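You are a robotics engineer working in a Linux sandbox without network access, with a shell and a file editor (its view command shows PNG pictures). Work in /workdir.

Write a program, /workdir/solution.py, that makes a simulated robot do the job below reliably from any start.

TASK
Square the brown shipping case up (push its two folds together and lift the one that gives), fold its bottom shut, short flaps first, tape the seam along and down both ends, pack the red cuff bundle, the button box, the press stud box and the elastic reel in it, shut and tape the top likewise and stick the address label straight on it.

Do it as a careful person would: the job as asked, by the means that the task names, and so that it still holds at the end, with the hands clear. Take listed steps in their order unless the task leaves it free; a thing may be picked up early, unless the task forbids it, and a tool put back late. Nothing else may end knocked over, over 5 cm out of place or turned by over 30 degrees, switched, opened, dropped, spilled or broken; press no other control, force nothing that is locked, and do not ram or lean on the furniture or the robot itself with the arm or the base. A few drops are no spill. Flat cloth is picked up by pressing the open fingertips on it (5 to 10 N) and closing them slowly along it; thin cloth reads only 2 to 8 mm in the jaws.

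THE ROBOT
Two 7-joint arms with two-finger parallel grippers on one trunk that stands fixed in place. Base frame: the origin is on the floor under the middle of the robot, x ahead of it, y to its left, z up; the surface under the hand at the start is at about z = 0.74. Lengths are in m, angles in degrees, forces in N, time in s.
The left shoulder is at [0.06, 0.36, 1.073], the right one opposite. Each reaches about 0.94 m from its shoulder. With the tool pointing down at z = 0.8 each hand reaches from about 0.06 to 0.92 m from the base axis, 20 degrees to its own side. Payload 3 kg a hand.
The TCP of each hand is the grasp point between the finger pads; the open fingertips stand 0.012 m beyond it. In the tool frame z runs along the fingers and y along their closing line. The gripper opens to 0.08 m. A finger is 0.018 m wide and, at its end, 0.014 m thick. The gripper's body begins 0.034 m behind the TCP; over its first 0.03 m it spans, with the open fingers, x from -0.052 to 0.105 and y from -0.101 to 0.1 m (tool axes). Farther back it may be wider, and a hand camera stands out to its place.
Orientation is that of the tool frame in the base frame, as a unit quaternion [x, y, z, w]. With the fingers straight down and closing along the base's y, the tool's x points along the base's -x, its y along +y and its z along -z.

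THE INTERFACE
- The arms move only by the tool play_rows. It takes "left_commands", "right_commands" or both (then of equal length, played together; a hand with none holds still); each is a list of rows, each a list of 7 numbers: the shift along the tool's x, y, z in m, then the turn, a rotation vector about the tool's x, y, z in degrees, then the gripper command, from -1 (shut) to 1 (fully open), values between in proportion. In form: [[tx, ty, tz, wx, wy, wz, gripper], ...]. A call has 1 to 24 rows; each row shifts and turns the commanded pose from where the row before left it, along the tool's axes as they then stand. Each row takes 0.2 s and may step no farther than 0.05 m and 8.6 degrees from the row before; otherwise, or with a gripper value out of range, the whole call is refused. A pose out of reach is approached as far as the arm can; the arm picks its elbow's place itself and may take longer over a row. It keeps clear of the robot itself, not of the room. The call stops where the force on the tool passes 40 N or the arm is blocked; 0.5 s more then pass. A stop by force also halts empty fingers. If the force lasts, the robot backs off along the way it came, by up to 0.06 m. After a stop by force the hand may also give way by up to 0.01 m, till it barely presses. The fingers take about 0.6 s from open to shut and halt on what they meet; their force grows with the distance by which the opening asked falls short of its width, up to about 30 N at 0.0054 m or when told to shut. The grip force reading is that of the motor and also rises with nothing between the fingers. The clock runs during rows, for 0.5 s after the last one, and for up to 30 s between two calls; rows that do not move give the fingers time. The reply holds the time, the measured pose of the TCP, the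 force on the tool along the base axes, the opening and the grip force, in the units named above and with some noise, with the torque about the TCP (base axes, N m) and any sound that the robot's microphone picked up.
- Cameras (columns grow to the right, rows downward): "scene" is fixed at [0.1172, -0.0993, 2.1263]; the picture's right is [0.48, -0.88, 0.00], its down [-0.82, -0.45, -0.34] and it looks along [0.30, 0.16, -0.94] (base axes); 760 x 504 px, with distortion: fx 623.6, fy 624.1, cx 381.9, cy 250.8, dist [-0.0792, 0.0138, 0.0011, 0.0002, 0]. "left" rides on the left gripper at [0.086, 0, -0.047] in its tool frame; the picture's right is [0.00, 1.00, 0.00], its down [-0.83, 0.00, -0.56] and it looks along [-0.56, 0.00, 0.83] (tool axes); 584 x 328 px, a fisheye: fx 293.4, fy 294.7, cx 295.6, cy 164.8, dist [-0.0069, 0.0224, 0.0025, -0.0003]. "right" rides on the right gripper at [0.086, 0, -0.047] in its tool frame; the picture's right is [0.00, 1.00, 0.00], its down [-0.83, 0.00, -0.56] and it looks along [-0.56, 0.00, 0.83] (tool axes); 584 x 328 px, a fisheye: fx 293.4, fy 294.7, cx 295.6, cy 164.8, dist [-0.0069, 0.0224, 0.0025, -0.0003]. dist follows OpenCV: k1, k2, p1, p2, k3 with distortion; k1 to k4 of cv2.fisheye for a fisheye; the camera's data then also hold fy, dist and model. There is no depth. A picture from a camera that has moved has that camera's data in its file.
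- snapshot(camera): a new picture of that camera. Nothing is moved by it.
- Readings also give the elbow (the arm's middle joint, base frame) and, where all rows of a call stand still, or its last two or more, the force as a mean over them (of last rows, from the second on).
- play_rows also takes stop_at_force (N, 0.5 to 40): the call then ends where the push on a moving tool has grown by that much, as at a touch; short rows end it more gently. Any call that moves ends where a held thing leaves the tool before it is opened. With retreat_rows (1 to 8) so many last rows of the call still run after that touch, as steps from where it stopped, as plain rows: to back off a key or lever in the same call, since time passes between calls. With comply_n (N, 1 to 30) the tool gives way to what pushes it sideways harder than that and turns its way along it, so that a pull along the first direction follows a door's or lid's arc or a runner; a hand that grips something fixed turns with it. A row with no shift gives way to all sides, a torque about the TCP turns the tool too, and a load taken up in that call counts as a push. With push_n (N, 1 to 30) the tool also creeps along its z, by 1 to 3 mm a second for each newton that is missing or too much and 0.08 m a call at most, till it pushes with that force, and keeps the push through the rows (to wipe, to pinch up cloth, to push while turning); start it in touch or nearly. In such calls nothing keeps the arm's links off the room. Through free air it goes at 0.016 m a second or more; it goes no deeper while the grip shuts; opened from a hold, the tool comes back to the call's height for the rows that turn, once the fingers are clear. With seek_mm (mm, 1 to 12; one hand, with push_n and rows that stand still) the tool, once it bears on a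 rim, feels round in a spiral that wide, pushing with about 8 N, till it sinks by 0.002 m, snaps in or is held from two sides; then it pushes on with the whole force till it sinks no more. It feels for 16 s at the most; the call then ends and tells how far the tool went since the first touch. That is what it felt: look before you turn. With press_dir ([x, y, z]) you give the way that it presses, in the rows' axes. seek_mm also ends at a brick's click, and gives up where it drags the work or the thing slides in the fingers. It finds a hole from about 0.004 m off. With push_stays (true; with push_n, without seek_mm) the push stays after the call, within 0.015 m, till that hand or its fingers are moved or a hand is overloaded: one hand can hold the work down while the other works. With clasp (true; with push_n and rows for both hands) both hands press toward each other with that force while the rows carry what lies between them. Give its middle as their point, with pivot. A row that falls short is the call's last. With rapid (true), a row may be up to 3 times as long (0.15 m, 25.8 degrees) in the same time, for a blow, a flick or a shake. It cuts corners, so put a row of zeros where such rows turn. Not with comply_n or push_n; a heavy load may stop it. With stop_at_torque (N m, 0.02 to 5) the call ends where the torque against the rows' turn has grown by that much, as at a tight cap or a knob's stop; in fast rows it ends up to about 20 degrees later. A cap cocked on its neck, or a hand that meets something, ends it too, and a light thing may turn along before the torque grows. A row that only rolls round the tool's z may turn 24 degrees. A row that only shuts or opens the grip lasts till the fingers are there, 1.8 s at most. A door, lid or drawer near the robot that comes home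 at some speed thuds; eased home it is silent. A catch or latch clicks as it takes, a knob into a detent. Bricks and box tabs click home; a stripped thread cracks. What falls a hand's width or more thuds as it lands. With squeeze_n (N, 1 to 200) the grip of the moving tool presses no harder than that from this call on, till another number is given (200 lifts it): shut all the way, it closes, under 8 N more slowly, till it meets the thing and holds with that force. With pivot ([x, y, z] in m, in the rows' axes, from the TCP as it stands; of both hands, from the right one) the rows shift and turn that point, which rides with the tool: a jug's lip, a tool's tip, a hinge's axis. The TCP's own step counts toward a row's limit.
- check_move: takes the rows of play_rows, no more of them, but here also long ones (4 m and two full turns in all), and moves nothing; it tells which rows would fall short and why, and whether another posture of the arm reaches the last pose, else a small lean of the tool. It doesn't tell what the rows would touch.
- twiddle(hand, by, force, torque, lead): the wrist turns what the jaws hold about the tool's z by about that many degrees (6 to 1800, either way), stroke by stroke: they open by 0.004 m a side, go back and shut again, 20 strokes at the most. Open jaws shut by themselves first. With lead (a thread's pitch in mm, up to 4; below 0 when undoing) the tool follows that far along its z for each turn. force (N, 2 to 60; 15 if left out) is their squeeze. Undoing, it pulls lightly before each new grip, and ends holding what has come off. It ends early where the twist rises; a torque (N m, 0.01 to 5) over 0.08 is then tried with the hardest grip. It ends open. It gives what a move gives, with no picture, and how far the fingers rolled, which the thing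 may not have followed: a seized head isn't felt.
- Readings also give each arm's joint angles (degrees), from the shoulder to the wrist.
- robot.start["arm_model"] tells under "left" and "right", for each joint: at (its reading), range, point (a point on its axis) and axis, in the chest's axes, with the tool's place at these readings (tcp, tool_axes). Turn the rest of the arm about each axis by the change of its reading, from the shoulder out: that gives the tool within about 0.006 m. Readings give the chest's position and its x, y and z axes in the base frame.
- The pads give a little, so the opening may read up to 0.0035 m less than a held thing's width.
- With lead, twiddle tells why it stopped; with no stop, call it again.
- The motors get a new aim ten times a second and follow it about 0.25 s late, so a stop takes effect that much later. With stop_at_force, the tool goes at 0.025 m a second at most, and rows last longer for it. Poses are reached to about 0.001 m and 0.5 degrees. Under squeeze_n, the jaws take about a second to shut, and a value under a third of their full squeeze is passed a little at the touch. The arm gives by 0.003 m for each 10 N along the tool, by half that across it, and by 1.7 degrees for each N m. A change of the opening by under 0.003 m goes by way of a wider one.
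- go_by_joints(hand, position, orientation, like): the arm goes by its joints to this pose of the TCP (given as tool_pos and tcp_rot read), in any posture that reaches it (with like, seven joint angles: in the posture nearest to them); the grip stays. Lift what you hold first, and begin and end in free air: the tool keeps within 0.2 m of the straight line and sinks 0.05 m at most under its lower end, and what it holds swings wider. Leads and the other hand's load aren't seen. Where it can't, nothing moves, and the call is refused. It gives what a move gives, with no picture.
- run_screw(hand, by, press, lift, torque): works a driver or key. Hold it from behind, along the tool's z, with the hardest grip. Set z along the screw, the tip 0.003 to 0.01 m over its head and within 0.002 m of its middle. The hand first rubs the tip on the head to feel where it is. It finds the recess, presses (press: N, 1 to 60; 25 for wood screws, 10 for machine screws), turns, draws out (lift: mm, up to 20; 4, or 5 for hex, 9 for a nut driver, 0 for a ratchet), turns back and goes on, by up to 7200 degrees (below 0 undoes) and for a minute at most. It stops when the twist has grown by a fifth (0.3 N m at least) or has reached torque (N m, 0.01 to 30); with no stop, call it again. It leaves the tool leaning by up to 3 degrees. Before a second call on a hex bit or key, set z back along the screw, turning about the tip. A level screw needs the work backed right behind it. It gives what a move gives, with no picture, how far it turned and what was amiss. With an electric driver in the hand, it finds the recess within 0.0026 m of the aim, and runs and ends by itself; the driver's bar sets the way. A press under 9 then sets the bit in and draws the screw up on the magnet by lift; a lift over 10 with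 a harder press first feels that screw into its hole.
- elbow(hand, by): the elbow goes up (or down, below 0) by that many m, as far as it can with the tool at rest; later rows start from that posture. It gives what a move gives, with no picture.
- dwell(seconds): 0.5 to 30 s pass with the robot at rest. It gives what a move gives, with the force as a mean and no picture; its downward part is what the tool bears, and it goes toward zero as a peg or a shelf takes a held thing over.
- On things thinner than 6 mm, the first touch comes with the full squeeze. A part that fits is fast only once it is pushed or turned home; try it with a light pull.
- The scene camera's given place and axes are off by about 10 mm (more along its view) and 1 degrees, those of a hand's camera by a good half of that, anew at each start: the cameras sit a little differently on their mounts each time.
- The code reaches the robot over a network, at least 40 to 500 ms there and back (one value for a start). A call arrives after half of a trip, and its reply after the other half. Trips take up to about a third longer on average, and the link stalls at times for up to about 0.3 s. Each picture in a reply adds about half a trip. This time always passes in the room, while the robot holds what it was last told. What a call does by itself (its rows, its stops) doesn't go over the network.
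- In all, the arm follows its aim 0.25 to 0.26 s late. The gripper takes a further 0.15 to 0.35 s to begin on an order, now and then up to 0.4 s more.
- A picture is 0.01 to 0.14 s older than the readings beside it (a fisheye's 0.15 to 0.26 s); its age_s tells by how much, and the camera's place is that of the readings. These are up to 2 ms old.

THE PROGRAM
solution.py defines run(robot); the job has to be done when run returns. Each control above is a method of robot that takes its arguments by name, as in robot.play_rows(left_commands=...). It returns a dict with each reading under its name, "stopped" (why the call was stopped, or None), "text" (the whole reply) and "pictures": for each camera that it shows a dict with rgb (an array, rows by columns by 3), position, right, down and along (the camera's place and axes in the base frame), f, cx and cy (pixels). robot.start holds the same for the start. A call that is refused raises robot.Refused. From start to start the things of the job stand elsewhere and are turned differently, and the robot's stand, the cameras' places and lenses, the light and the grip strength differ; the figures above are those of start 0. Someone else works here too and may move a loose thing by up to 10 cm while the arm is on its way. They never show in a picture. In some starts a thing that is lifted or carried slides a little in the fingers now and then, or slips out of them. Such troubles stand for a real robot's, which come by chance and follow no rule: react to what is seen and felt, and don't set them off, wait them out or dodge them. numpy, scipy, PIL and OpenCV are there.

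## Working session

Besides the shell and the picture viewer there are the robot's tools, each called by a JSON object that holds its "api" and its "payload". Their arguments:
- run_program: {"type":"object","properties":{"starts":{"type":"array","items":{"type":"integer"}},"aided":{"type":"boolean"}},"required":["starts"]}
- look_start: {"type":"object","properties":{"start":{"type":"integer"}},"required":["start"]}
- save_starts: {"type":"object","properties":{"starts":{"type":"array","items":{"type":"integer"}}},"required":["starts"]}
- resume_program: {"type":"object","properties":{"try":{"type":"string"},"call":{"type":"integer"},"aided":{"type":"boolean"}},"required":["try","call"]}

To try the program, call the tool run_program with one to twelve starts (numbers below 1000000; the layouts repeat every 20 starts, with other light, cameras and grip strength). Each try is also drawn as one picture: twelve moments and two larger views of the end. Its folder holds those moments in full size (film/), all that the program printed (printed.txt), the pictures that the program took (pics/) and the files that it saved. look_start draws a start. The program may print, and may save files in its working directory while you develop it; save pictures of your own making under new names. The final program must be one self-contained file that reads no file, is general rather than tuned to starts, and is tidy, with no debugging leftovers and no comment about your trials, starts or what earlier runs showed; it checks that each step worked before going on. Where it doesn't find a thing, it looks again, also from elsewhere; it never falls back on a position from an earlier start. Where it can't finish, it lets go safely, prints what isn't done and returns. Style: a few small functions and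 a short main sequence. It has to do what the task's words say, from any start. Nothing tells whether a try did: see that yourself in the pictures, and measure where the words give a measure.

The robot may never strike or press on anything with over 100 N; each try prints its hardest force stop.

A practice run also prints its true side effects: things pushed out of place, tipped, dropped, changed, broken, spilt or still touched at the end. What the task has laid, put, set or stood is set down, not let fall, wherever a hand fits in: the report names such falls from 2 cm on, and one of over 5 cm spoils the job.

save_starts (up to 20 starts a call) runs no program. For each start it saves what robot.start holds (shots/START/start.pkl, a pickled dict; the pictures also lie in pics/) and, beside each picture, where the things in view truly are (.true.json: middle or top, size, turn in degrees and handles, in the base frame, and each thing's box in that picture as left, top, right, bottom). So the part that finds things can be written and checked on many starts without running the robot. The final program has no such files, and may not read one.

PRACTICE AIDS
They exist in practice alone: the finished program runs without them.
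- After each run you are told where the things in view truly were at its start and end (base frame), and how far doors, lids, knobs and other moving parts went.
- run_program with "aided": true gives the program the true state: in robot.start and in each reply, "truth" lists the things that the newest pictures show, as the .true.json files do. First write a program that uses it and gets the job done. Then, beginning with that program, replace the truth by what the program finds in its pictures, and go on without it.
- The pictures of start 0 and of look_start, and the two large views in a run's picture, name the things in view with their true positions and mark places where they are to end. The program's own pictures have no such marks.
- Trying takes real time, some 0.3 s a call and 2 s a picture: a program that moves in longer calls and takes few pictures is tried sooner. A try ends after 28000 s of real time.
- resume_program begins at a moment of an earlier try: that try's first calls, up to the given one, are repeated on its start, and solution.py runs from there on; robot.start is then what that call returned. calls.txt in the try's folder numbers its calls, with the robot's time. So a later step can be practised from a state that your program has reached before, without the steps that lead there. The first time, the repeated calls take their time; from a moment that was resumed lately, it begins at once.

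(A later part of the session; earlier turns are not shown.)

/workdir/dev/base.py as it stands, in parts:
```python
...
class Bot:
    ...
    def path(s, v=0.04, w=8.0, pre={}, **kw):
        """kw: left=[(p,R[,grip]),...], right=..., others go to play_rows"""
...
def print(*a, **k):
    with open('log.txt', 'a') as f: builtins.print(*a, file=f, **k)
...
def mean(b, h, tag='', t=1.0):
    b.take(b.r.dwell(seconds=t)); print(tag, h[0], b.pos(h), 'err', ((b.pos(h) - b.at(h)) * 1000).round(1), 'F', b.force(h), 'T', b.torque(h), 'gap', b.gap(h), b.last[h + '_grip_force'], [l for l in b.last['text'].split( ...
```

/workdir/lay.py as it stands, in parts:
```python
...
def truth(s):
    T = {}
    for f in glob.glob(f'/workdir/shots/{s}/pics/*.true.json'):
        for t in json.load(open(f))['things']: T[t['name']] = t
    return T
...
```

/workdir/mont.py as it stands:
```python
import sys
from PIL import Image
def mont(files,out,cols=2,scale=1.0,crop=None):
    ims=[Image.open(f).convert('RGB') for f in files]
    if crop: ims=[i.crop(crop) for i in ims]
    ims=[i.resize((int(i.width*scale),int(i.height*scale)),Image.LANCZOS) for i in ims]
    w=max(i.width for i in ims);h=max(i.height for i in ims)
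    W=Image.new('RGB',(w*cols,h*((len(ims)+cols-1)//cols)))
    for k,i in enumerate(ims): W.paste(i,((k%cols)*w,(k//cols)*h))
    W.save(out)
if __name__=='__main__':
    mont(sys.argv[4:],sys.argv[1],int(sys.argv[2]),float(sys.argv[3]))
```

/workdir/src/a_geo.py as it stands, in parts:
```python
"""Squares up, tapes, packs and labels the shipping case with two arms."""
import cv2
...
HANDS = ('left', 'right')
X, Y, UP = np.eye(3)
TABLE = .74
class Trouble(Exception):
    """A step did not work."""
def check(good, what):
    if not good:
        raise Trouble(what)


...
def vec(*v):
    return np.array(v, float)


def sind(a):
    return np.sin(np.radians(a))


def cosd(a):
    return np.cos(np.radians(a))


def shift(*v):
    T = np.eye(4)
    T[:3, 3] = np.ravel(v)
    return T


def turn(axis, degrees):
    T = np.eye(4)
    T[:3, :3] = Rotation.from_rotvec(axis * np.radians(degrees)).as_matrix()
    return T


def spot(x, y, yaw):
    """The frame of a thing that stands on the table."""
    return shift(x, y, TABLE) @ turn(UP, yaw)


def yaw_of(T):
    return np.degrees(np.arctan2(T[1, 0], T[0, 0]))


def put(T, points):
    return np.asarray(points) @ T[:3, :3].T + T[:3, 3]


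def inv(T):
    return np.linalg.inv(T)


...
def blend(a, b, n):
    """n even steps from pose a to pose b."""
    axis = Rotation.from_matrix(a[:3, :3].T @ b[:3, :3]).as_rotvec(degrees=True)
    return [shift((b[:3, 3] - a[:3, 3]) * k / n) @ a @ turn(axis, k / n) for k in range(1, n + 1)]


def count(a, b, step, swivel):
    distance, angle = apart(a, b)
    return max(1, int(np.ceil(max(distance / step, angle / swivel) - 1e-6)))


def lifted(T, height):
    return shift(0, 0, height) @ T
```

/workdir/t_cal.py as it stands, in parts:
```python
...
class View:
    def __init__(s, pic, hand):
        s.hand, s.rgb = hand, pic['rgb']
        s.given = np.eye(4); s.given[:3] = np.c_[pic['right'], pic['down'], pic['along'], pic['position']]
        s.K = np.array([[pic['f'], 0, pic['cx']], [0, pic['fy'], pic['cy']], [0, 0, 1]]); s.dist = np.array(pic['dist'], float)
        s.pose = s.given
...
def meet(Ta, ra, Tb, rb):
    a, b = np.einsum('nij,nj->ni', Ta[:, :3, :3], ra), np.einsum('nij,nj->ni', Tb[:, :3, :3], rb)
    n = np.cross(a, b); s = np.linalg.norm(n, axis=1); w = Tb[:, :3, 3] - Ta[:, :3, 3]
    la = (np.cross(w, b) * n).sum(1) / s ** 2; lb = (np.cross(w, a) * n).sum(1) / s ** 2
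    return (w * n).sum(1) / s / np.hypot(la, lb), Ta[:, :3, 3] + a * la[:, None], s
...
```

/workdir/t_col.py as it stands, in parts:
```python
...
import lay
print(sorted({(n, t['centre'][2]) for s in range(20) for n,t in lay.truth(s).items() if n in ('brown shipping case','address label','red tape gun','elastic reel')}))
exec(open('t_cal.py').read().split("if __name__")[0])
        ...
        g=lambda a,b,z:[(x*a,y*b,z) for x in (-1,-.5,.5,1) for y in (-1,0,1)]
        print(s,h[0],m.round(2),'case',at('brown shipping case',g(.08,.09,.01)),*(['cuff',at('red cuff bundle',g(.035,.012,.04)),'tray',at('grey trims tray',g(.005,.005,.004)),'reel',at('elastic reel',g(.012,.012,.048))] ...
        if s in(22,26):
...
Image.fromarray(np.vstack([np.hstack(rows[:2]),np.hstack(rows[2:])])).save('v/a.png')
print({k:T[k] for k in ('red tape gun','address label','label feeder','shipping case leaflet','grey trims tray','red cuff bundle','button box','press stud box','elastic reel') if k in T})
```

View /workdir/v/a.png

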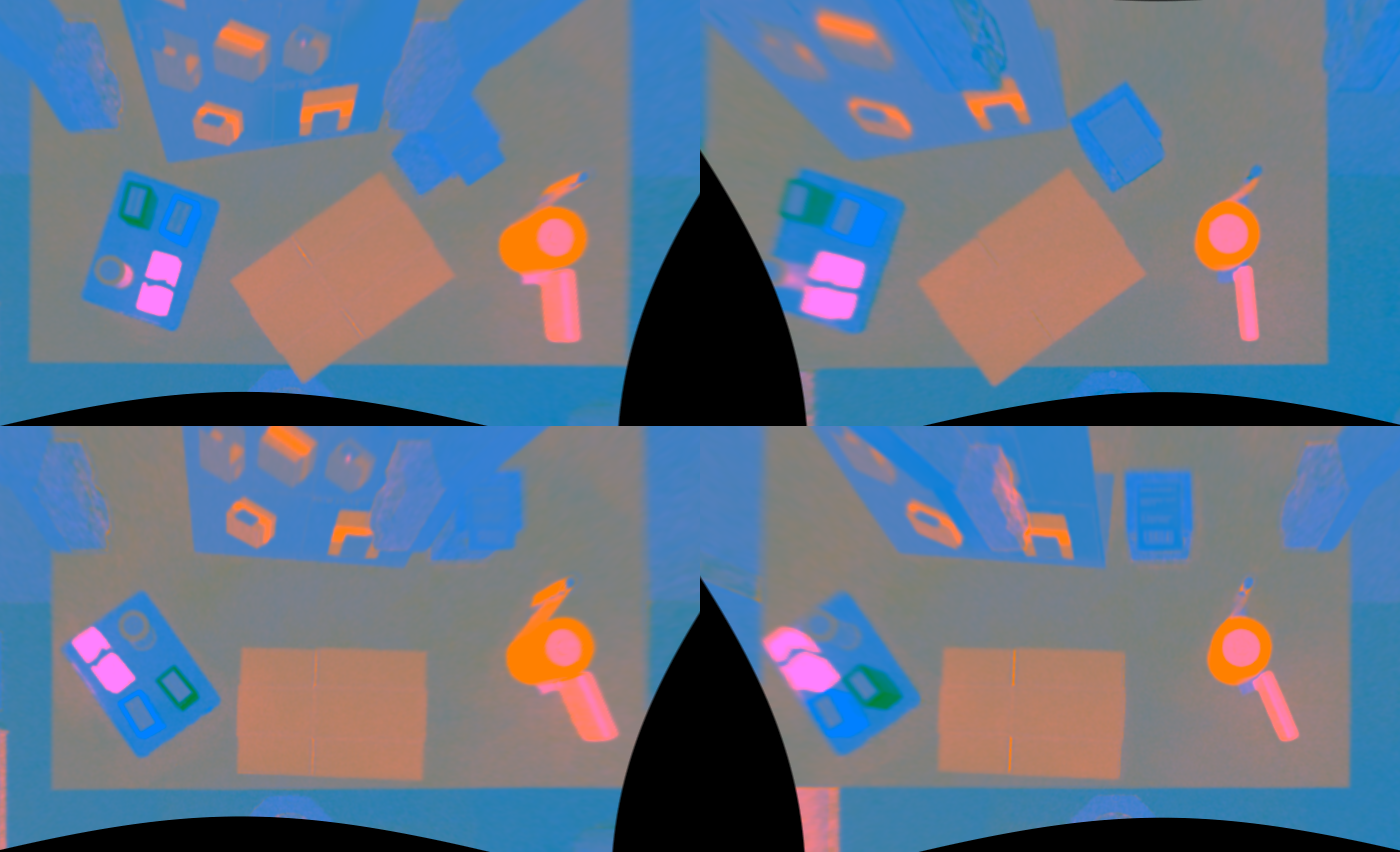

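```bash
cd /workdir
cat > src/b_see.py <<'E'


# ---------------------------------------------------------------- seeing

class View:
    """A picture of a hand camera; its colours are log ratios to those of the table."""

    def __init__(self, picture, hand):
        self.hand, self.rgb = hand, picture['rgb']
        self.pose = np.eye(4)
        self.pose[:3] = np.c_[picture['right'], picture['down'], picture['along'], picture['position']]
        self.focal, self.centre = vec(picture['f'], picture['fy']), vec(picture['cx'], picture['cy'])
        self.lens = [*picture['dist'][::-1], 1]
        logs = np.log(cv2.GaussianBlur(self.rgb.astype(np.float32), (0, 0), .7) + 3)
        self.colour = logs @ np.float32([[1, 0, 0], [-1, -1, 1], [0, 1, 0]])

    def correct(self, mount, table):
        self.pose, self.colour = self.pose @ mount, self.colour - table
        return self

    def sample(self, image, points, outside=0):
        """The image's values where a grid of points in the room is seen."""
        c = put(inv(self.pose), points)
        r = np.hypot(c[..., :1], c[..., 1:2]) + 1e-9
        t = np.minimum(np.arctan2(r, c[..., 2:]), 1.4)
        pixels = c[..., :2] * t * np.polyval(self.lens, t * t) / r * self.focal + self.centre
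        return cv2.remap(image, np.float32(pixels), None, cv2.INTER_LINEAR, borderValue=(outside,) * 3)

    def weight(self, tint):
        return np.float32(np.clip(tint(*np.moveaxis(self.colour, -1, 0)), -1, 1))


def plane(height, cell, xs=(.15, 1.15), ys=(-.8, .8)):
    x, y = np.mgrid[xs[0]:xs[1]:cell, ys[0]:ys[1]:cell]
    return np.dstack([x, y, np.full_like(x, TABLE + height)])


def table_colour(views):
    found = np.vstack([v.sample(v.colour, plane(0, .01, (.55, .72), (-.6, .6)), 99).reshape(-1, 3) for v in views])
    found = found[found[:, 2] < 6]
    colour = np.median(found, 0)
    for _ in range(10):
        colour = found[np.hypot(*(found - colour)[:, :2].T) < .035].mean(0)
    return colour


def landmarks(view, table):
    """Rays to the picture's features, whether they lie on bare table, and their descriptors."""
    grid = plane(0, .0012)
    grey = cv2.createCLAHE(3, (4, 4)).apply(cv2.cvtColor(view.rgb, cv2.COLOR_RGB2GRAY))
    seen = view.sample(cv2.erode(np.full_like(grey, 255), np.ones((9, 9)), borderValue=0), grid)
    keys, descriptors = cv2.SIFT_create(2000, contrastThreshold=.015).detectAndCompute(view.sample(grey, grid), seen)
    points = grid[0, 0] + .0012 * np.array([[k.pt[1] - .25, k.pt[0] - .25, 0] for k in keys])
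    strange = cv2.dilate(np.hypot(*(cv2.blur(view.colour, (3, 3)) - table).T[:2]).T, np.ones((9, 9)))
    rays = put(inv(view.pose), points)
    return np.c_[rays / np.linalg.norm(rays, axis=1)[:, None], view.sample(strange, points[None])[0] < .07], descriptors


def calibrate(views, tables):
    """Each camera's true place on its mount: rays to one feature must meet, on bare table at its height."""
    marks = [landmarks(v, tables[v.hand]) for v in views]
    pairs = np.array([[i, j, *marks[i][0][m.queryIdx], *marks[j][0][m.trainIdx]]
                      for i in range(len(views)) for j in range(i)
                      for m, n in cv2.BFMatcher().knnMatch(marks[i][1], marks[j][1], k=2) if m.distance < .8 * n.distance])

    def mounts(x):
        return {hand: shift(m[:3]) @ turn(m[3:], 1) for hand, m in zip(HANDS, x.reshape(2, 6))}

    def meet(x, pairs):
        mount = mounts(x)
        A, B = np.array([v.pose @ mount[v.hand] for v in views])[pairs[:, :2].T.astype(int)]
        a, b = np.einsum('nij,nj->ni', A[:, :3, :3], pairs[:, 2:5]), np.einsum('nij,nj->ni', B[:, :3, :3], pairs[:, 6:9])
        n, base = np.cross(a, b), B[:, :3, 3] - A[:, :3, 3]
        sine = np.linalg.norm(n, axis=1) + 1e-9
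        return (base * n).sum(1) / sine, A[:, 2, 3] + a[:, 2] * (np.cross(base, b) * n).sum(1) / sine ** 2 - TABLE, sine

    x, spread = np.zeros(12), np.tile([.006] * 3 + [.6] * 3, 2)
    for gate in (.02, .006, .003):
        miss, height, sine = meet(x, pairs)
        good = (abs(miss) < gate) & (sine > .15) & (abs(height - .1) < .15)
        kept, bare = pairs[good], (pairs[:, 5] * pairs[:, 9] * (abs(height) < 2 * gate))[good]

        def errors(x):
            miss, height, sine = meet(x, kept)
            return np.r_[miss / gate * 4, height * sine * bare / gate * 3, x / spread]
        x = least_squares(errors, x, x_scale=spread, loss='soft_l1').x
    return mounts(x)


def brick(xs, ys, zs):
    return np.array([[x, y, z] for x in xs for y in ys for z in zs], float)


def drum(x, y, radius, zs):
    return np.array([[x + radius * cosd(a), y + radius * sind(a), z] for a in range(0, 360, 15) for z in zs])


def card(r, b, _):
    t = 6.5 * r - 5.1 * b
    return np.where((t < -1.1) | (.62 * r + .78 * b > .2), -.1, 2.2 * t - 1.1)


def red(r, b, _):
    return np.minimum(5 * (r - .45), 6 * (b + .15))


def neutral(r, b, _):
    return 10 * (b - .13)


def white(r, b, light):
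    return np.minimum(4 * (light + .1), 10 * (b - .1))


class Thing:
    """What a thing looks like: convex solids of one tint; it is sought at a height and at some yaws."""

    def __init__(self, name, tint, solids, height, yaws):
        self.name, self.tint, self.solids, self.height, self.yaws = name, tint, solids, height, yaws


ALL_ROUND = range(-90, 90, 5)
FLAT = Thing('shipping case', card, [brick((-.111, .261), (-.1255, .1255), (0, .009))], .008, range(-150, -20, 3))
GUN = Thing('tape gun', red, [drum(.032, .005, .032, (.054,)), brick((-.153, -.022), (-.027, -.007), (.012, .046))], .05, range(-90, 90, 4))
LABEL = Thing('address label', white, [brick((-.057, .057), (-.038, .038), (.075,))], .075, range(-80, 80, 4))
TRAY = Thing('tray', neutral, [brick((-.1, .1), (-.135, .135), (0, .016))], .012, ALL_ROUND)
LEAFLET = Thing('leaflet', white, [brick((0, .05), (-.21, .21), (0,))], 0, range(-40, 40, 2))
CUFFS = Thing('red cuff bundle', red, [brick((-.056, .056), (-.025, .025), (.004, .04))], .035, ALL_ROUND)
BUTTONS = Thing('button box', lambda r, b, _: 5 * (b - r - .75), [brick((-.0375, .0375), (-.024, .024), (.004, .04))], .035, ALL_ROUND)
STUDS = Thing('press stud box', lambda r, b, _: 6 * (-r - b - .02), [brick((-.033, .033), (-.022, .022), (.004, .044))], .04, ALL_ROUND)
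REEL = Thing('elastic reel', lambda r, b, light: np.minimum(6 * (light - .1), 20 * (b - .06)), [drum(0, 0, .0265, (.048,))], .048, [0])


def draw(outlines, shape):
    image = np.zeros(shape, np.uint8)
    for outline in outlines:
        cv2.fillConvexPoly(image, cv2.convexHull(np.int32(np.round(outline * 16))), 255, cv2.LINE_AA, 4)
    return image


def search(views, thing, allowed):
    """The best match for the thing's outline in a map of the table, and how clear that match is (up to 2)."""
    cell, grid = .004, plane(thing.height, .004)
    maps = np.array([v.sample(v.weight(thing.tint), grid, np.nan) for v in views])
    chart = np.float32(np.nansum(maps, 0) / np.maximum(np.isfinite(maps).sum(0), 1))
    half, mask = int(max(np.hypot(*s.T[:2]).max() for s in thing.solids) / cell) + 6, allowed(grid)
    best = (-9, None)
    for yaw in thing.yaws:
        inside = np.float32(draw([put(turn(UP, yaw), s)[:, 1::-1] / cell + half for s in thing.solids], (2 * half + 1,) * 2))
        ring = cv2.dilate(inside, cv2.getStructuringElement(cv2.MORPH_ELLIPSE, (7, 7))) - inside
        match = np.where(mask, cv2.filter2D(chart, -1, inside / inside.sum() - ring / ring.sum()), -9)
        if match.max() > best[0]:
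            best = (match.max(), vec(*grid.reshape(-1, 3)[match.argmax(), :2], yaw))
    return best


def fit(views, tint, solids, x, steps, slack=.03):
    """Adjusts x until the silhouette of solids(x) covers the tint best; also gives the mean tint in it."""
    corners, windows = np.vstack(solids(x)), []
    middle = (corners.max(0) + corners.min(0)) / 2
    for view in views:
        eye = view.pose[:3, 3]
        axes = Rotation.align_vectors([middle - eye], [UP])[0].as_matrix()
        seen = (corners - eye) @ axes
        span = min(2., ((abs(seen[:, :2]).max(1) + slack) / np.maximum(seen[:, 2], .02)).max())
        across, down = np.meshgrid(*[np.linspace(-span, span, 401)] * 2)
        weight = view.sample(view.weight(tint), eye + np.dstack([across, down, np.ones_like(down)]) @ axes.T)
        windows.append((eye, axes, 200 / span, weight))

    def cover(x):
        total, area, parts = 0, 0, solids(x)
        for eye, axes, scale, weight in windows:
            seen = [(s - eye) @ axes for s in parts]
            image = draw([s[:, :2] / np.maximum(s[:, 2:], .02) * scale + 200 for s in seen], weight.shape)
            total += cv2.sumElems(cv2.multiply(weight, image, dtype=cv2.CV_32F))[0]
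            area += cv2.sumElems(image)[0]
        return total, total / max(area, 1)

    best, steps = cover(x), np.diag(steps)
    for _ in range(6):
        for _ in range(10):
            before = best
            for step in (*steps, *-steps):
                trial = cover(x + step)
                if trial > best:
                    best, x = trial, x + step
            if best is before:
                break
        steps = steps / 2
    return x, best[1]


def locate(views, thing, allowed=lambda grid: True):
    """The thing's frame on the table, or None where these views don't show it."""
    clear, x = search(views, thing, allowed)
    if clear < .6:
        return None
    if thing is not LEAFLET:
        x = fit(views, thing.tint, lambda x: [put(spot(*x), s) for s in thing.solids], x, (.004, .004, 4))[0]
    return spot(*x)


def near(T, radius):
    return lambda grid: np.hypot(*(grid - T[:3, 3]).T[:2]).T < radius


def front_edge(views):
    """How far ahead the table begins."""
    grid = plane(0, .004, ys=(-.5, .5))
    bare = np.max([v.sample(v.weight(lambda r, b, _: 20 * (.1 - np.hypot(r, b))), grid, -1) for v in views], 0)
    return grid[np.argmax((bare > 0).mean(1) > .3), 0, 0]
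E
cat > t_see.py <<'E'
exec(open('src/a_geo.py').read()+open('src/b_see.py').read())
import json,glob,pickle,time,sys
from PIL import Image
np.set_printoptions(precision=4,suppress=True,linewidth=160)
def load(f):
    p=json.load(open(f+'.json')); p['rgb']=np.array(Image.open(f+'.png').convert('RGB')); return p
def views(d,n=8): return [View(load(f[:-4]), 'left' if 'left' in f else 'right') for f in [f for f in sorted(glob.glob(d+'/pics/*.png')) if 'scene' not in f][:n]]
TR={FLAT:('brown shipping case',0),GUN:('red tape gun',0),LABEL:('address label',90),TRAY:('grey trims tray',0),LEAFLET:('shipping case leaflet',90),CUFFS:('red cuff bundle',90),BUTTONS:('button box',0),STUDS:('press stud box',0),REEL:('elastic reel',0)}
def err(th,F,T):
    n,dy=TR[th]
    if F is None: return 'NONE'
    if n not in T: return '?'
    t=T[n]; E=inv(spot(*t['centre'][:2],t['yaw']+dy))@F
    return f"{E[0,3]*1000:.0f},{E[1,3]*1000:.0f},{(yaw_of(E)+90)%180-90:.0f}"
if __name__=='__main__':
  for d in sorted(glob.glob(sys.argv[1])):
    V=views(d); T=pickle.load(open(d+'/truth.pkl','rb')); t=time.time()
    tab={h:table_colour([v for v in V if v.hand==h]) for h in HANDS}; M=calibrate(V,tab); V=[v.correct(M[v.hand],tab[v.hand]) for v in V]; o=''; t1=time.time()-t
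    W=V[2:]; L=[v for v in W if v.hand=='left']; R=[v for v in W if v.hand=='right']; F={}
    for th in TR:
        vs=L if th in (TRAY,CUFFS,BUTTONS,STUDS,REEL) else R if th in (GUN,LABEL) else W
        al=near(F[TRAY],.2) if th in (CUFFS,BUTTONS,STUDS,REEL) else (lambda g:True)
        F[th]=locate(vs,th,al); o+=f" {th.name.split()[-2 if 'box' in th.name else -1][:4]} {err(th,F[th],T)}({search(vs,th,al)[0]:.1f})"
    print(d[-2:],o,f'edge {front_edge(W):.2f} {t1:.0f}+{time.time()-t-t1:.0f}s')
E
python3 t_see.py 'runs/038*'
```

```text
20  case 1,-1,0(1.7) gun 2,4,2(1.5) labe -0,0,-0(1.7) tray -0,-2,0(1.6) leaf -95,2,0(0.7) bund -1,1,0(1.4) butt NONE(0.4) stud NONE(0.5) reel 1,-1,-1(1.1) edge 0.20 6+7s
21  case 3,-1,0(1.6) gun 4,2,2(1.5) labe -0,-0,-0(1.8) tray 1,1,-0(1.6) leaf -98,2,1(0.7) bund 2,-1,0(1.3) butt NONE(0.3) stud NONE(0.6) reel -1,-132,-10(1.3) edge 0.23 5+7s
22  case -1,0,0(1.6) gun 2,1,2(1.4) labe -1,1,-1(1.7) tray 1,2,0(1.6) leaf -96,8,-1(0.6) bund 1,-1,0(1.4) butt NONE(0.4) stud NONE(0.6) reel -1,-133,-68(1.2) edge 0.32 6+7s
23  case 4,0,0(1.6) gun 4,3,2(1.5) labe -0,-0,0(1.7) tray 0,3,-0(1.7) leaf -96,1,0(0.7) bund 2,1,0(1.3) butt NONE(0.4) stud NONE(0.5) reel -2,-130,-19(1.2) edge 0.22 7+7s
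24  case 1,-1,-0(1.7) gun 4,3,3(1.4) labe -1,-1,-0(1.7) tray 0,-1,-0(1.6) leaf -97,1,0(0.6) bund -1,0,0(1.4) butt NONE(0.5) stud NONE(0.5) reel -2,-135,34(1.2) edge 0.23 7+7s
25  case 5,1,1(1.5) gun 5,1,1(1.4) labe 1,-0,-0(1.7) tray -1,-2,-0(1.6) leaf -96,4,0(0.6) bund -2,1,-0(1.4) butt NONE(0.3) stud NONE(0.4) reel -1,-135,12(1.2) edge 0.20 7+8s
26  case 0,1,-0(1.7) gun 4,4,2(1.4) labe 0,1,0(1.7) tray -0,1,0(1.7) leaf -96,5,1(0.6) bund 1,0,2(1.3) butt NONE(0.3) stud NONE(0.6) reel 1,-135,58(1.0) edge 0.17 6+7s
27  case 3,1,0(1.6) gun 3,5,2(1.4) labe -1,1,-0(1.7) tray 2,-1,0(1.6) leaf NONE(0.6) bund -1,-0,-1(1.4) butt NONE(0.3) stud NONE(0.6) reel -1,-136,-80(1.2) edge 0.23 6+6s
```

```bash
cd /workdir; cat > t_gun.py <<'E'
exec(open('t_see.py').read().split("if __name__")[0])
import os
def cal(d):
    V=views(d); f=d+'/cal.pkl'
    if not os.path.exists(f):
        tab={h:table_colour([v for v in V if v.hand==h]) for h in HANDS}; pickle.dump((calibrate(V,tab),tab),open(f,'wb'))
    M,tab=pickle.load(open(f,'rb')); return [v.correct(M[v.hand],tab[v.hand]) for v in V],pickle.load(open(d+'/truth.pkl','rb')),M,tab
if __name__=='__main__':
 for d in sorted(glob.glob('runs/038*')):
    V,T,_,_=cal(d); t=T['red tape gun']; G=spot(*t['centre'][:2],t['yaw']); R=[v for v in V[2:] if v.hand=='right']
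    x,q=fit(R,red,lambda x:[put(G,drum(x[0],x[1],x[2],(x[3],))),put(G,brick(x[4:6],(x[6]-x[7],x[6]+x[7]),(.012,.046)))],vec(.032,.005,.032,.054,-.153,-.022,-.017,.01),[.002]*8)
    t=T['brown shipping case']; G=spot(*t['centre'][:2],t['yaw'])
    y,q2=fit(V[2:],card,lambda x:[put(G,brick(x[:2],x[2:4],(0,.009)))],vec(-.111,.261,-.1255,.1255),[.002]*4)
    print(x,round(q,2),y,round(q2,2))
E
python3 t_gun.py; python3 mont.py v/a.png 3 1 $(ls runs/034_start15/pics/*left.png | awk 'NR%3==1') $(ls runs/034_start15/pics/*left.png | tail -2)
```

```text
[ 0.0356  0.0099  0.0347  0.0544 -0.1519 -0.0272 -0.018   0.0072] 0.68 [-0.1076  0.2586 -0.1255  0.1249] 0.92
[ 0.0371  0.0085  0.0353  0.0531 -0.15   -0.0241 -0.018   0.0077] 0.78 [-0.1043  0.2593 -0.1249  0.1239] 0.88
[ 0.0357  0.0093  0.0358  0.0534 -0.1515 -0.0274 -0.0186  0.0083] 0.75 [-0.1067  0.2568 -0.124   0.1247] 0.91
[ 0.0374  0.0096  0.035   0.053  -0.1497 -0.0245 -0.0174  0.0075] 0.79 [-0.105   0.2601 -0.1245  0.1253] 0.92
[ 0.035   0.0094  0.035   0.054  -0.1525 -0.0279 -0.0185  0.007 ] 0.56 [-0.1068  0.2589 -0.1261  0.1235] 0.92
[ 0.038   0.0083  0.0355  0.0522 -0.1483 -0.025  -0.0185  0.008 ] 0.75 [-0.1049  0.2615 -0.1222  0.126 ] 0.9
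[ 0.0375  0.0113  0.0354  0.0526 -0.1489 -0.0237 -0.0166  0.0086] 0.81 [-0.1069  0.257  -0.124   0.1263] 0.87
[ 0.0364  0.0096  0.0343  0.051  -0.1501 -0.0268 -0.0163  0.0066] 0.61 [-0.1065  0.2594 -0.1241  0.1255] 0.91
```

View /workdir/v/a.png

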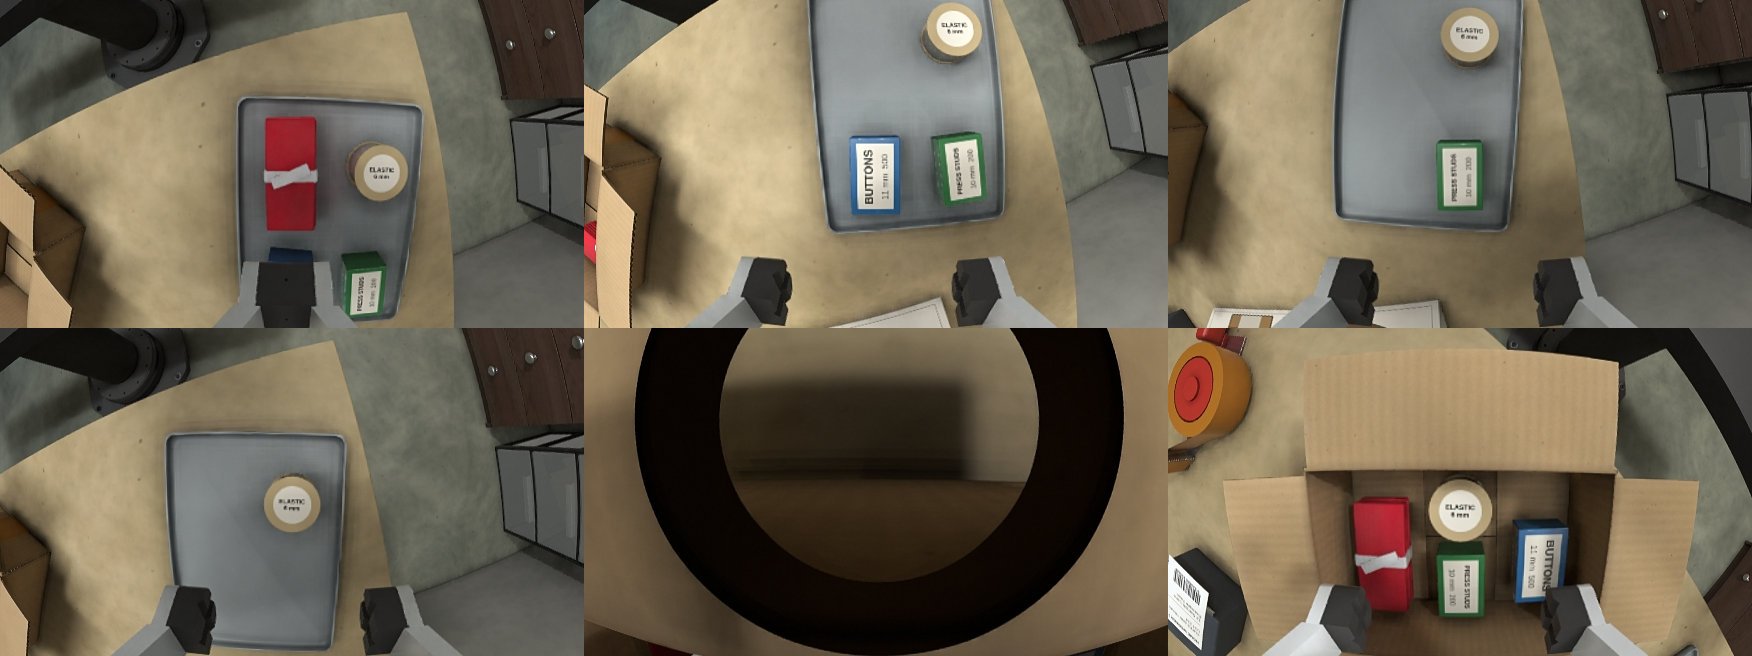

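```bash
cd /workdir; python3 - <<'E'
s=open('src/b_see.py').read()
s=s.replace("brick((-.111, .261), (-.1255, .1255), (0, .009))","brick((-.107, .259), (-.125, .125), (0, .009))")
s=s.replace("[drum(.032, .005, .032, (.054,)), brick((-.153, -.022), (-.027, -.007), (.012, .046))]","[drum(.036, .0095, .035, (.0535,)), brick((-.151, -.026), (-.026, -.0095), (.012, .046))]")
s=s.replace("""lambda r, b, light: np.minimum(6 * (light - .1), 20 * (b - .06)), [drum(0, 0, .0265, (.048,))]""","""white, [drum(0, 0, .0178, (.048,))]""")
s=s.replace("""    half, mask =""","""    if thing is not REEL:
        chart = cv2.morphologyEx(chart, cv2.MORPH_CLOSE, cv2.getStructuringElement(cv2.MORPH_ELLIPSE, (13, 13)))
    half, mask =""")
s=s.replace("np.minimum(4 * (light + .1), 10 * (b - .1))","np.minimum(4 * (light + .1), 14 * (b - .14))")
s=s.replace("""    bare = np.max([v.sample(v.weight(lambda r, b, _: 20 * (.1 - np.hypot(r, b))), grid, -1) for v in views], 0)
    return grid[np.argmax((bare > 0).mean(1) > .3), 0, 0]""","""    bare = np.array([v.sample(v.weight(lambda r, b, _: 20 * (.1 - np.hypot(r, b))), grid, np.nan) for v in views])
    share = (bare > 0).sum((0, 2)) / np.maximum(np.isfinite(bare).sum((0, 2)), 1)
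    return grid[np.argmax(np.convolve(share, [1] * 8 + [-1] * 8, 'same')[:130]), 0, 0]""")
open('src/b_see.py','w').write(s)
s=open('t_see.py').read()
s=s.replace("else (lambda g:True)","else (lambda g:True)\n        if th is REEL: al=lambda g: near(F[TRAY],.25)(g)&~np.any([near(F[o],.045)(g) for o in (CUFFS,BUTTONS,STUDS) if F[o] is not None],0)")
open('t_see.py','w').write(s)
E
python3 t_see.py 'runs/038*'
cat > src/c_arms.py <<'E'


# ---------------------------------------------------------------- the arms

SHOULDER = {'left': vec(.06, .36, 1.073), 'right': vec(.06, -.36, 1.073)}
LIMITS = np.radians([[-164, 164], [-99, 99], [-164, 164], [6, 174], [-164, 164], [-33, 179], [-209, 119]])
UPPER, FORE = vec(.0825, 0, .316), vec(-.0825, 0, .384)
HIGH = TABLE + .37


def leaning(lean):
    """Fingers down and closing along y, the camera toward +x, the wrist leaning that way."""
    return turn(Y, lean) @ turn(X, 180)


def postures(hand, T):
    """All joint postures that give a pose, sampled over the last joint."""
    def about(axis, q):
        return Rotation.from_euler(axis, q[:, None])
    sign, q7 = (1 if hand == 'right' else -1), np.linspace(*LIMITS[6], 90)
    link = Rotation.from_matrix(T[:3, :3]) * about('z', -sign * q7)
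    wrist = T[:3, 3] + link.apply(vec(.088, 0, -.207)) - SHOULDER[hand]
    bend = ((wrist ** 2).sum(1) - UPPER @ UPPER - FORE @ FORE) / (2 * np.linalg.norm(UPPER) * np.linalg.norm(FORE))
    q4 = np.arccos(np.clip(bend, -1, 1)) + np.arctan2(.0825, .316) + np.arctan2(.0825, .384)
    m, k = -about('y', -q4).apply(UPPER) - FORE, link.inv().apply(-wrist)
    side, found = m[:, 0] ** 2 - k[:, 1] ** 2, []
    for x in (np.sqrt(abs(side)), -np.sqrt(abs(side))):
        q6 = (np.arctan2(x, m[:, 2]) - np.arctan2(k[:, 0], k[:, 2]) + 1.8) % (2 * np.pi) - 1.8
        q5 = (np.arctan2(m[:, 1], m[:, 0]) - np.arctan2(k[:, 1], x) + np.pi) % (2 * np.pi) - np.pi
        M = (link * (about('y', q4) * about('z', q5) * about('y', q6)).inv()).as_matrix()
        f = np.where(M[:, 0, 2] < 0, -1, 1)
        q1, q3 = np.arctan2(f * M[:, 1, 2], f * M[:, 0, 2]), np.arctan2(f * M[:, 2, 1], -f * M[:, 2, 0])
        q2 = f * np.arccos(np.clip(M[:, 2, 2], -1, 1))
        found.append(np.c_[sign * q1, q2, sign * q3, q4, sign * q5, q6, q7][(side > 0) & (abs(bend) < 1)])
    return np.vstack(found)


def ease(hand, way):
    """How far (degrees) the arm can stay from its joint limits along a way, and the posture to begin it in."""
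    way = way[:1] + [T for a, b in zip(way, way[1:]) for T in blend(a, b, count(a, b, .06, 15))]
    value, later = None, None
    for T in way[::-1]:
        Q = postures(hand, T)
        if not len(Q):
            return -99, None
        worth = np.minimum(np.degrees(np.minimum(Q - LIMITS[:, 0], LIMITS[:, 1] - Q).min(1)), 30) - 6 * abs(Q[:, 2])
        if later is not None:
            jump = abs(Q[:, None] - later[None])[..., [1, 3, 4, 5, 6]].max(2)
            worth = np.minimum(worth, np.where(jump < .6, value - .2 * jump, -99).max(1))
        value, later = worth, Q
    return value.max(), np.degrees(later[value.argmax()])


class Arms:
    """Moves the hands through poses in the base frame, and keeps what they feel and hear."""

    def __init__(self, robot):
        self.robot, self.now, self.heard = robot, robot.start, []
        self.aim = {hand: self.pose(hand) for hand in HANDS}
        self.grip = {hand: 1. for hand in HANDS}
        self.mounts = self.tables = None

    def pose(self, hand):
        T = shift(self.now[hand + '_tool_pos'])
        T[:3, :3] = Rotation.from_quat(self.now[hand + '_tcp_rot']).as_matrix()
        return T

    def force(self, hand):
        return np.array(self.now[hand + '_force'])

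    def gap(self, hand):
        return self.now[hand + '_finger_gap']

    def note(self, reply):
        self.now = reply
        self.heard += [word for line in reply['text'].split('\n') if line.startswith('heard:') for word in line[7:].split(', ')]
        return reply['stopped']

    def trust(self, *hands):
        """Counts further moves from where the hands truly are."""
        for hand in hands:
            self.aim[hand] = shift(self.pose(hand)[:3, 3] - self.aim[hand][:3, 3]) @ self.aim[hand]

    def move(self, ways, step=.045, swivel=8, still=0, **options):
        """Plays one list of poses for each hand; true if it ended early at the touch asked for."""
        rows = {hand: [] for hand in ways}
        for poses in zip(*ways.values()):
            n = max(count(self.aim[hand], T, step, swivel) for hand, T in zip(ways, poses))
            for hand, T in zip(ways, poses):
                for after in blend(self.aim[hand], T, n):
                    change = inv(self.aim[hand]) @ after
                    twist = Rotation.from_matrix(change[:3, :3]).as_rotvec(degrees=True)
                    rows[hand].append([*change[:3, 3].tolist(), *twist.tolist(), self.grip[hand]])
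                    self.aim[hand] = after
        rows = {hand + '_commands': r + [[0.] * 6 + [self.grip[hand]]] * still for hand, r in rows.items()}
        for first in range(0, max(map(len, rows.values())), 24):
            stopped = self.note(self.robot.play_rows(**{key: r[first:first + 24] for key, r in rows.items()}, **options))
            if stopped and 'stop_at_force' in options and 'now the measured' not in stopped:
                self.trust(*ways)
                return True
            if stopped or 'reach' in self.now['text']:
                self.aim = {hand: self.pose(hand) for hand in HANDS}
                raise Trouble(stopped or 'a pose was out of reach')
        return False

    def go(self, hand, *poses, **options):
        return self.move({hand: poses}, **options)

    def open(self, hand, width):
        self.grip[hand] = float(np.clip(width / .04 - 1, -1, 1))

    def jaws(self, hand, width, **options):
        self.open(hand, width)
        self.go(hand, self.aim[hand], still=6, **options)
        return self.gap(hand)

    def wait(self, seconds):
        self.note(self.robot.dwell(seconds=seconds))

    def rise(self, *hands):
        low = [hand for hand in hands if self.aim[hand][2, 3] < HIGH - .01]
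        if low:
            self.move({hand: [raised(self.aim[hand])] for hand in low})

    def swing(self, ways):
        """Brings each hand high over the start of its way, in the posture that suits the whole way."""
        self.rise(*ways)
        for hand, way in ways.items():
            goal = raised(way[0])
            like = ease(hand, [goal, *way])[1]
            check(like is not None, 'a pose is out of reach')
            stopped = self.note(self.robot.go_by_joints(
                hand=hand, position=goal[:3, 3].tolist(), like=like.tolist(),
                orientation=Rotation.from_matrix(goal[:3, :3]).as_quat().tolist()))
            self.aim[hand] = self.pose(hand) if stopped else goal
            check(not stopped, stopped)

    def look(self, *hands):
        self.move({hand: [self.aim[hand]] for hand in hands}, still=1)
        views = [View(self.robot.snapshot(camera=hand)['pictures'][hand], hand) for hand in hands]
        return [v.correct(self.mounts[v.hand], self.tables[v.hand]) for v in views] if self.mounts else views


def raised(T):
    return lifted(T, max(0, HIGH - T[2, 3]))


def overview(hand, number):
    """One of three poses from which the hand's camera sees much of the table."""
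    x, y, azimuth, tilt = ((.38, .22, 180, 20), (.55, .4, 90, 25), (.74, .22, 10, 15))[number]
    side = 1 if hand == 'left' else -1
    return spot(x, y * side, azimuth * side) @ shift(0, 0, .52) @ leaning(tilt - 34) @ shift(-.086, 0, .047)
E
cat > src/z_dev.py <<'E'


# ---------------------------------------------------------------- development only
import builtins, pickle, sys
np.set_printoptions(precision=4, suppress=True, linewidth=170)
TRUTH = {}
def log(*a):
    with open('log.txt', 'a') as f: builtins.print(*a, file=f)
class Spy:
    def __init__(s, robot):
        s.r, s.start, s.Refused, s.n = robot, robot.start, robot.Refused, 0; s.keep(robot.start)
    def keep(s, rep):
        s.last = rep if 't' in rep else s.last
        for t in rep.get('truth') or []: TRUTH[t['name']] = t
        return rep
    def __getattr__(s, name):
        def call(**kw):
            s.n += 1; rep = s.keep(getattr(s.r, name)(**kw)); f = sys._getframe(1); where = []
            while f and f.f_code.co_name != 'run':
                if f.f_code.co_name not in ('move', 'go', '<listcomp>', '<dictcomp>'): where.append(f'{f.f_code.co_name}:{f.f_lineno}')
                f = f.f_back
            extra = [l for l in rep['text'].split('\n') if (':' not in l[:22] and 'allow a turn' not in l) or l.startswith('heard')]
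            with open('trace.txt', 'a') as o:
                if name == 'snapshot':
                    builtins.print(s.n, 'snap', kw['camera'], '<'.join(where), state(rep), file=o)
                    with open('truths.pkl', 'ab') as p: pickle.dump((s.n, kw['camera'], where, rep.get('truth')), p)
                else:
                    hs = [h for h in HANDS if h + '_commands' in kw or kw.get('hand') == h or name == 'dwell']
                    builtins.print(s.n, f"{rep['t']:.0f}s", '<'.join(where), *[f"{h[0]} {np.round(rep[h + '_tool_pos'], 3)} F{np.array(rep[h + '_force'])} T{np.array(rep[h + '_ft_torque'])} g{rep[h + '_finger_gap']} m{np.min([np.array(rep[h + '_joint angles']) - np.degrees(LIMITS[:, 0]), np.degrees(LIMITS[:, 1]) - rep[h + '_joint angles']]):.0f}" for h in hs], *extra, file=o)
            return rep
        return call
def state(rep):
    s = ''
    for t in rep.get('truth') or []:
        n = t['name']
        if n in ('brown shipping case', 'address label'): s += f" {n[-5:]} {t['centre']} {t['yaw']} {t['tilt']};"
        elif 'now' in t and (abs(t['now']) > 1.5 and 'wall' not in n or 'wall' in n and 'w=' not in s): s += ' ' + ''.join(w[0] if w not in ('back', 'bottom') else w[:2] for w in n.split()[3:]) + f"={t['now']:g}"
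    return s
E
cat > dev/x1.py <<'E'
def run(robot):
    robot = Spy(robot); arms = Arms(robot); views = [View(robot.start['pictures'][h], h) for h in HANDS]
    for k in range(3):
        arms.move({h: [overview(h, k)] for h in HANDS}); views += arms.look(*HANDS)
    pickle.dump(TRUTH, open('truth.pkl', 'wb'))
    arms.tables = {h: table_colour([v for v in views if v.hand == h]) for h in HANDS}; arms.mounts = calibrate(views, arms.tables)
    t = TRUTH['address label']; L = spot(*t['centre'][:2], t['yaw'] + 90); F = TRUTH['brown shipping case']; F = spot(*F['centre'][:2], F['yaw'])
    k = int(abs(L[0, 3] * 1000)) % 4; pitch, depth = ((40, .012), (40, .018), (55, .012), (55, .018))[k]; log('variant', pitch, depth)
    opts = []
    for roll in (90, -90):
        def pinch(L, z, back=0): return L @ shift(-.057, 0, z) @ turn(UP, 180) @ leaning(90 - pitch) @ turn(UP, roll) @ shift(0, 0, depth - .012 - back)
        goal = F @ shift(.15, 0, 0) @ turn(UP, 90)
        W = [pinch(L, .075, .05), pinch(L, .075), pinch(L, .2), pinch(goal, .15), pinch(goal, .1)]
        opts.append((ease('right', [raised(W[0])] + W)[0], roll, W))
    log([(round(o[0]), o[1]) for o in opts]); _, roll, W = max(opts, key=lambda o: o[0])
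    def watch(T):
        V = T @ shift(0, .2, .17) @ turn(UP, 90) @ leaning(22) @ shift(-.086, 0, .047); return V
    try:
        arms.swing({'left': [watch(L)]}); arms.go('left', watch(L))
        arms.open('right', .03); arms.swing({'right': W}); arms.go('right', W[0]); arms.trust('right'); arms.look('right')
        arms.go('right', W[1], step=.008); arms.look('left')
        arms.jaws('right', 0); arms.look('left', 'right')
        arms.go('right', L @ shift(-.02, 0, .015) @ inv(L) @ W[1], step=.004); arms.look('left')
        arms.go('right', L @ shift(-.06, 0, .06) @ inv(L) @ W[1], step=.008); arms.look('left')
        arms.go('right', L @ shift(-.1, 0, .12) @ inv(L) @ W[1], step=.012); arms.look('left', 'right')
        arms.jaws('right', .012); arms.look('left')
    except (Trouble, robot.Refused) as e: log('trouble', e)
E
cat src/a_geo.py src/b_see.py src/c_arms.py src/z_dev.py dev/x1.py > solution.py; python3 -c "exec(open('solution.py').read())"
```

```text
20  case -1,-1,0(1.6) gun -0,0,0(1.3) labe -0,0,-0(1.7) tray -0,-2,0(1.5) leaf -95,2,0(0.8) bund -1,1,0(1.6) butt -2,2,1(1.1) stud -2,0,0(0.9) reel -0,-2,2(1.2) edge 0.33 6+7s
21  case 1,-0,-0(1.5) gun 1,-1,-0(1.4) labe 0,-1,-0(1.6) tray 1,1,-0(1.7) leaf -94,2,1(0.8) bund 2,-1,0(1.6) butt 1,-0,0(1.1) stud 1,-1,-1(1.0) reel 1,2,2(1.0) edge 0.38 6+7s
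22  case -1,0,0(1.5) gun -1,-0,0(1.3) labe -1,1,-0(1.6) tray 1,2,0(1.7) leaf -93,4,-1(0.7) bund 1,-1,0(1.6) butt 1,-1,0(1.3) stud 0,-2,1(1.0) reel 1,1,-69(1.0) edge 0.33 5+8s
23  case 1,1,-0(1.4) gun 1,0,-0(1.4) labe 0,0,-0(1.6) tray 0,3,-0(1.8) leaf -92,1,0(0.7) bund 2,1,0(1.6) butt 2,1,0(1.1) stud 3,-1,-0(1.1) reel -0,2,-24(1.1) edge 0.38 6+8s
24  case 0,-1,-0(1.6) gun -1,-0,0(1.3) labe -1,-1,-0(1.6) tray 0,-1,-0(1.7) leaf -93,1,0(0.7) bund -1,0,0(1.6) butt -1,1,-0(1.4) stud -2,-1,0(1.1) reel 1,-1,21(1.1) edge 0.33 6+7s
25  case 2,1,1(1.3) gun 2,-1,0(1.3) labe 1,-0,-0(1.7) tray -1,-2,-0(1.5) leaf -93,-4,0(0.7) bund -2,1,-0(1.6) butt -2,0,-1(0.8) stud -2,1,0(1.1) reel -0,-2,12(1.1) edge 0.57 7+7s
26  case -1,1,-0(1.5) gun 2,2,0(1.4) labe 0,1,0(1.5) tray -0,1,0(1.7) leaf -92,5,1(0.7) bund 1,0,2(1.5) butt 0,1,1(1.0) stud 0,-0,-0(1.2) reel 1,0,52(1.2) edge 0.33 6+7s
27  case 1,0,0(1.4) gun 1,2,0(1.2) labe -1,1,-0(1.7) tray 2,-1,0(1.6) leaf NONE(0.6) bund -1,-0,-1(1.6) butt -1,-1,-0(1.0) stud -1,-3,0(1.0) reel 0,-0,-72(1.1) edge 0.37 6+8s
```

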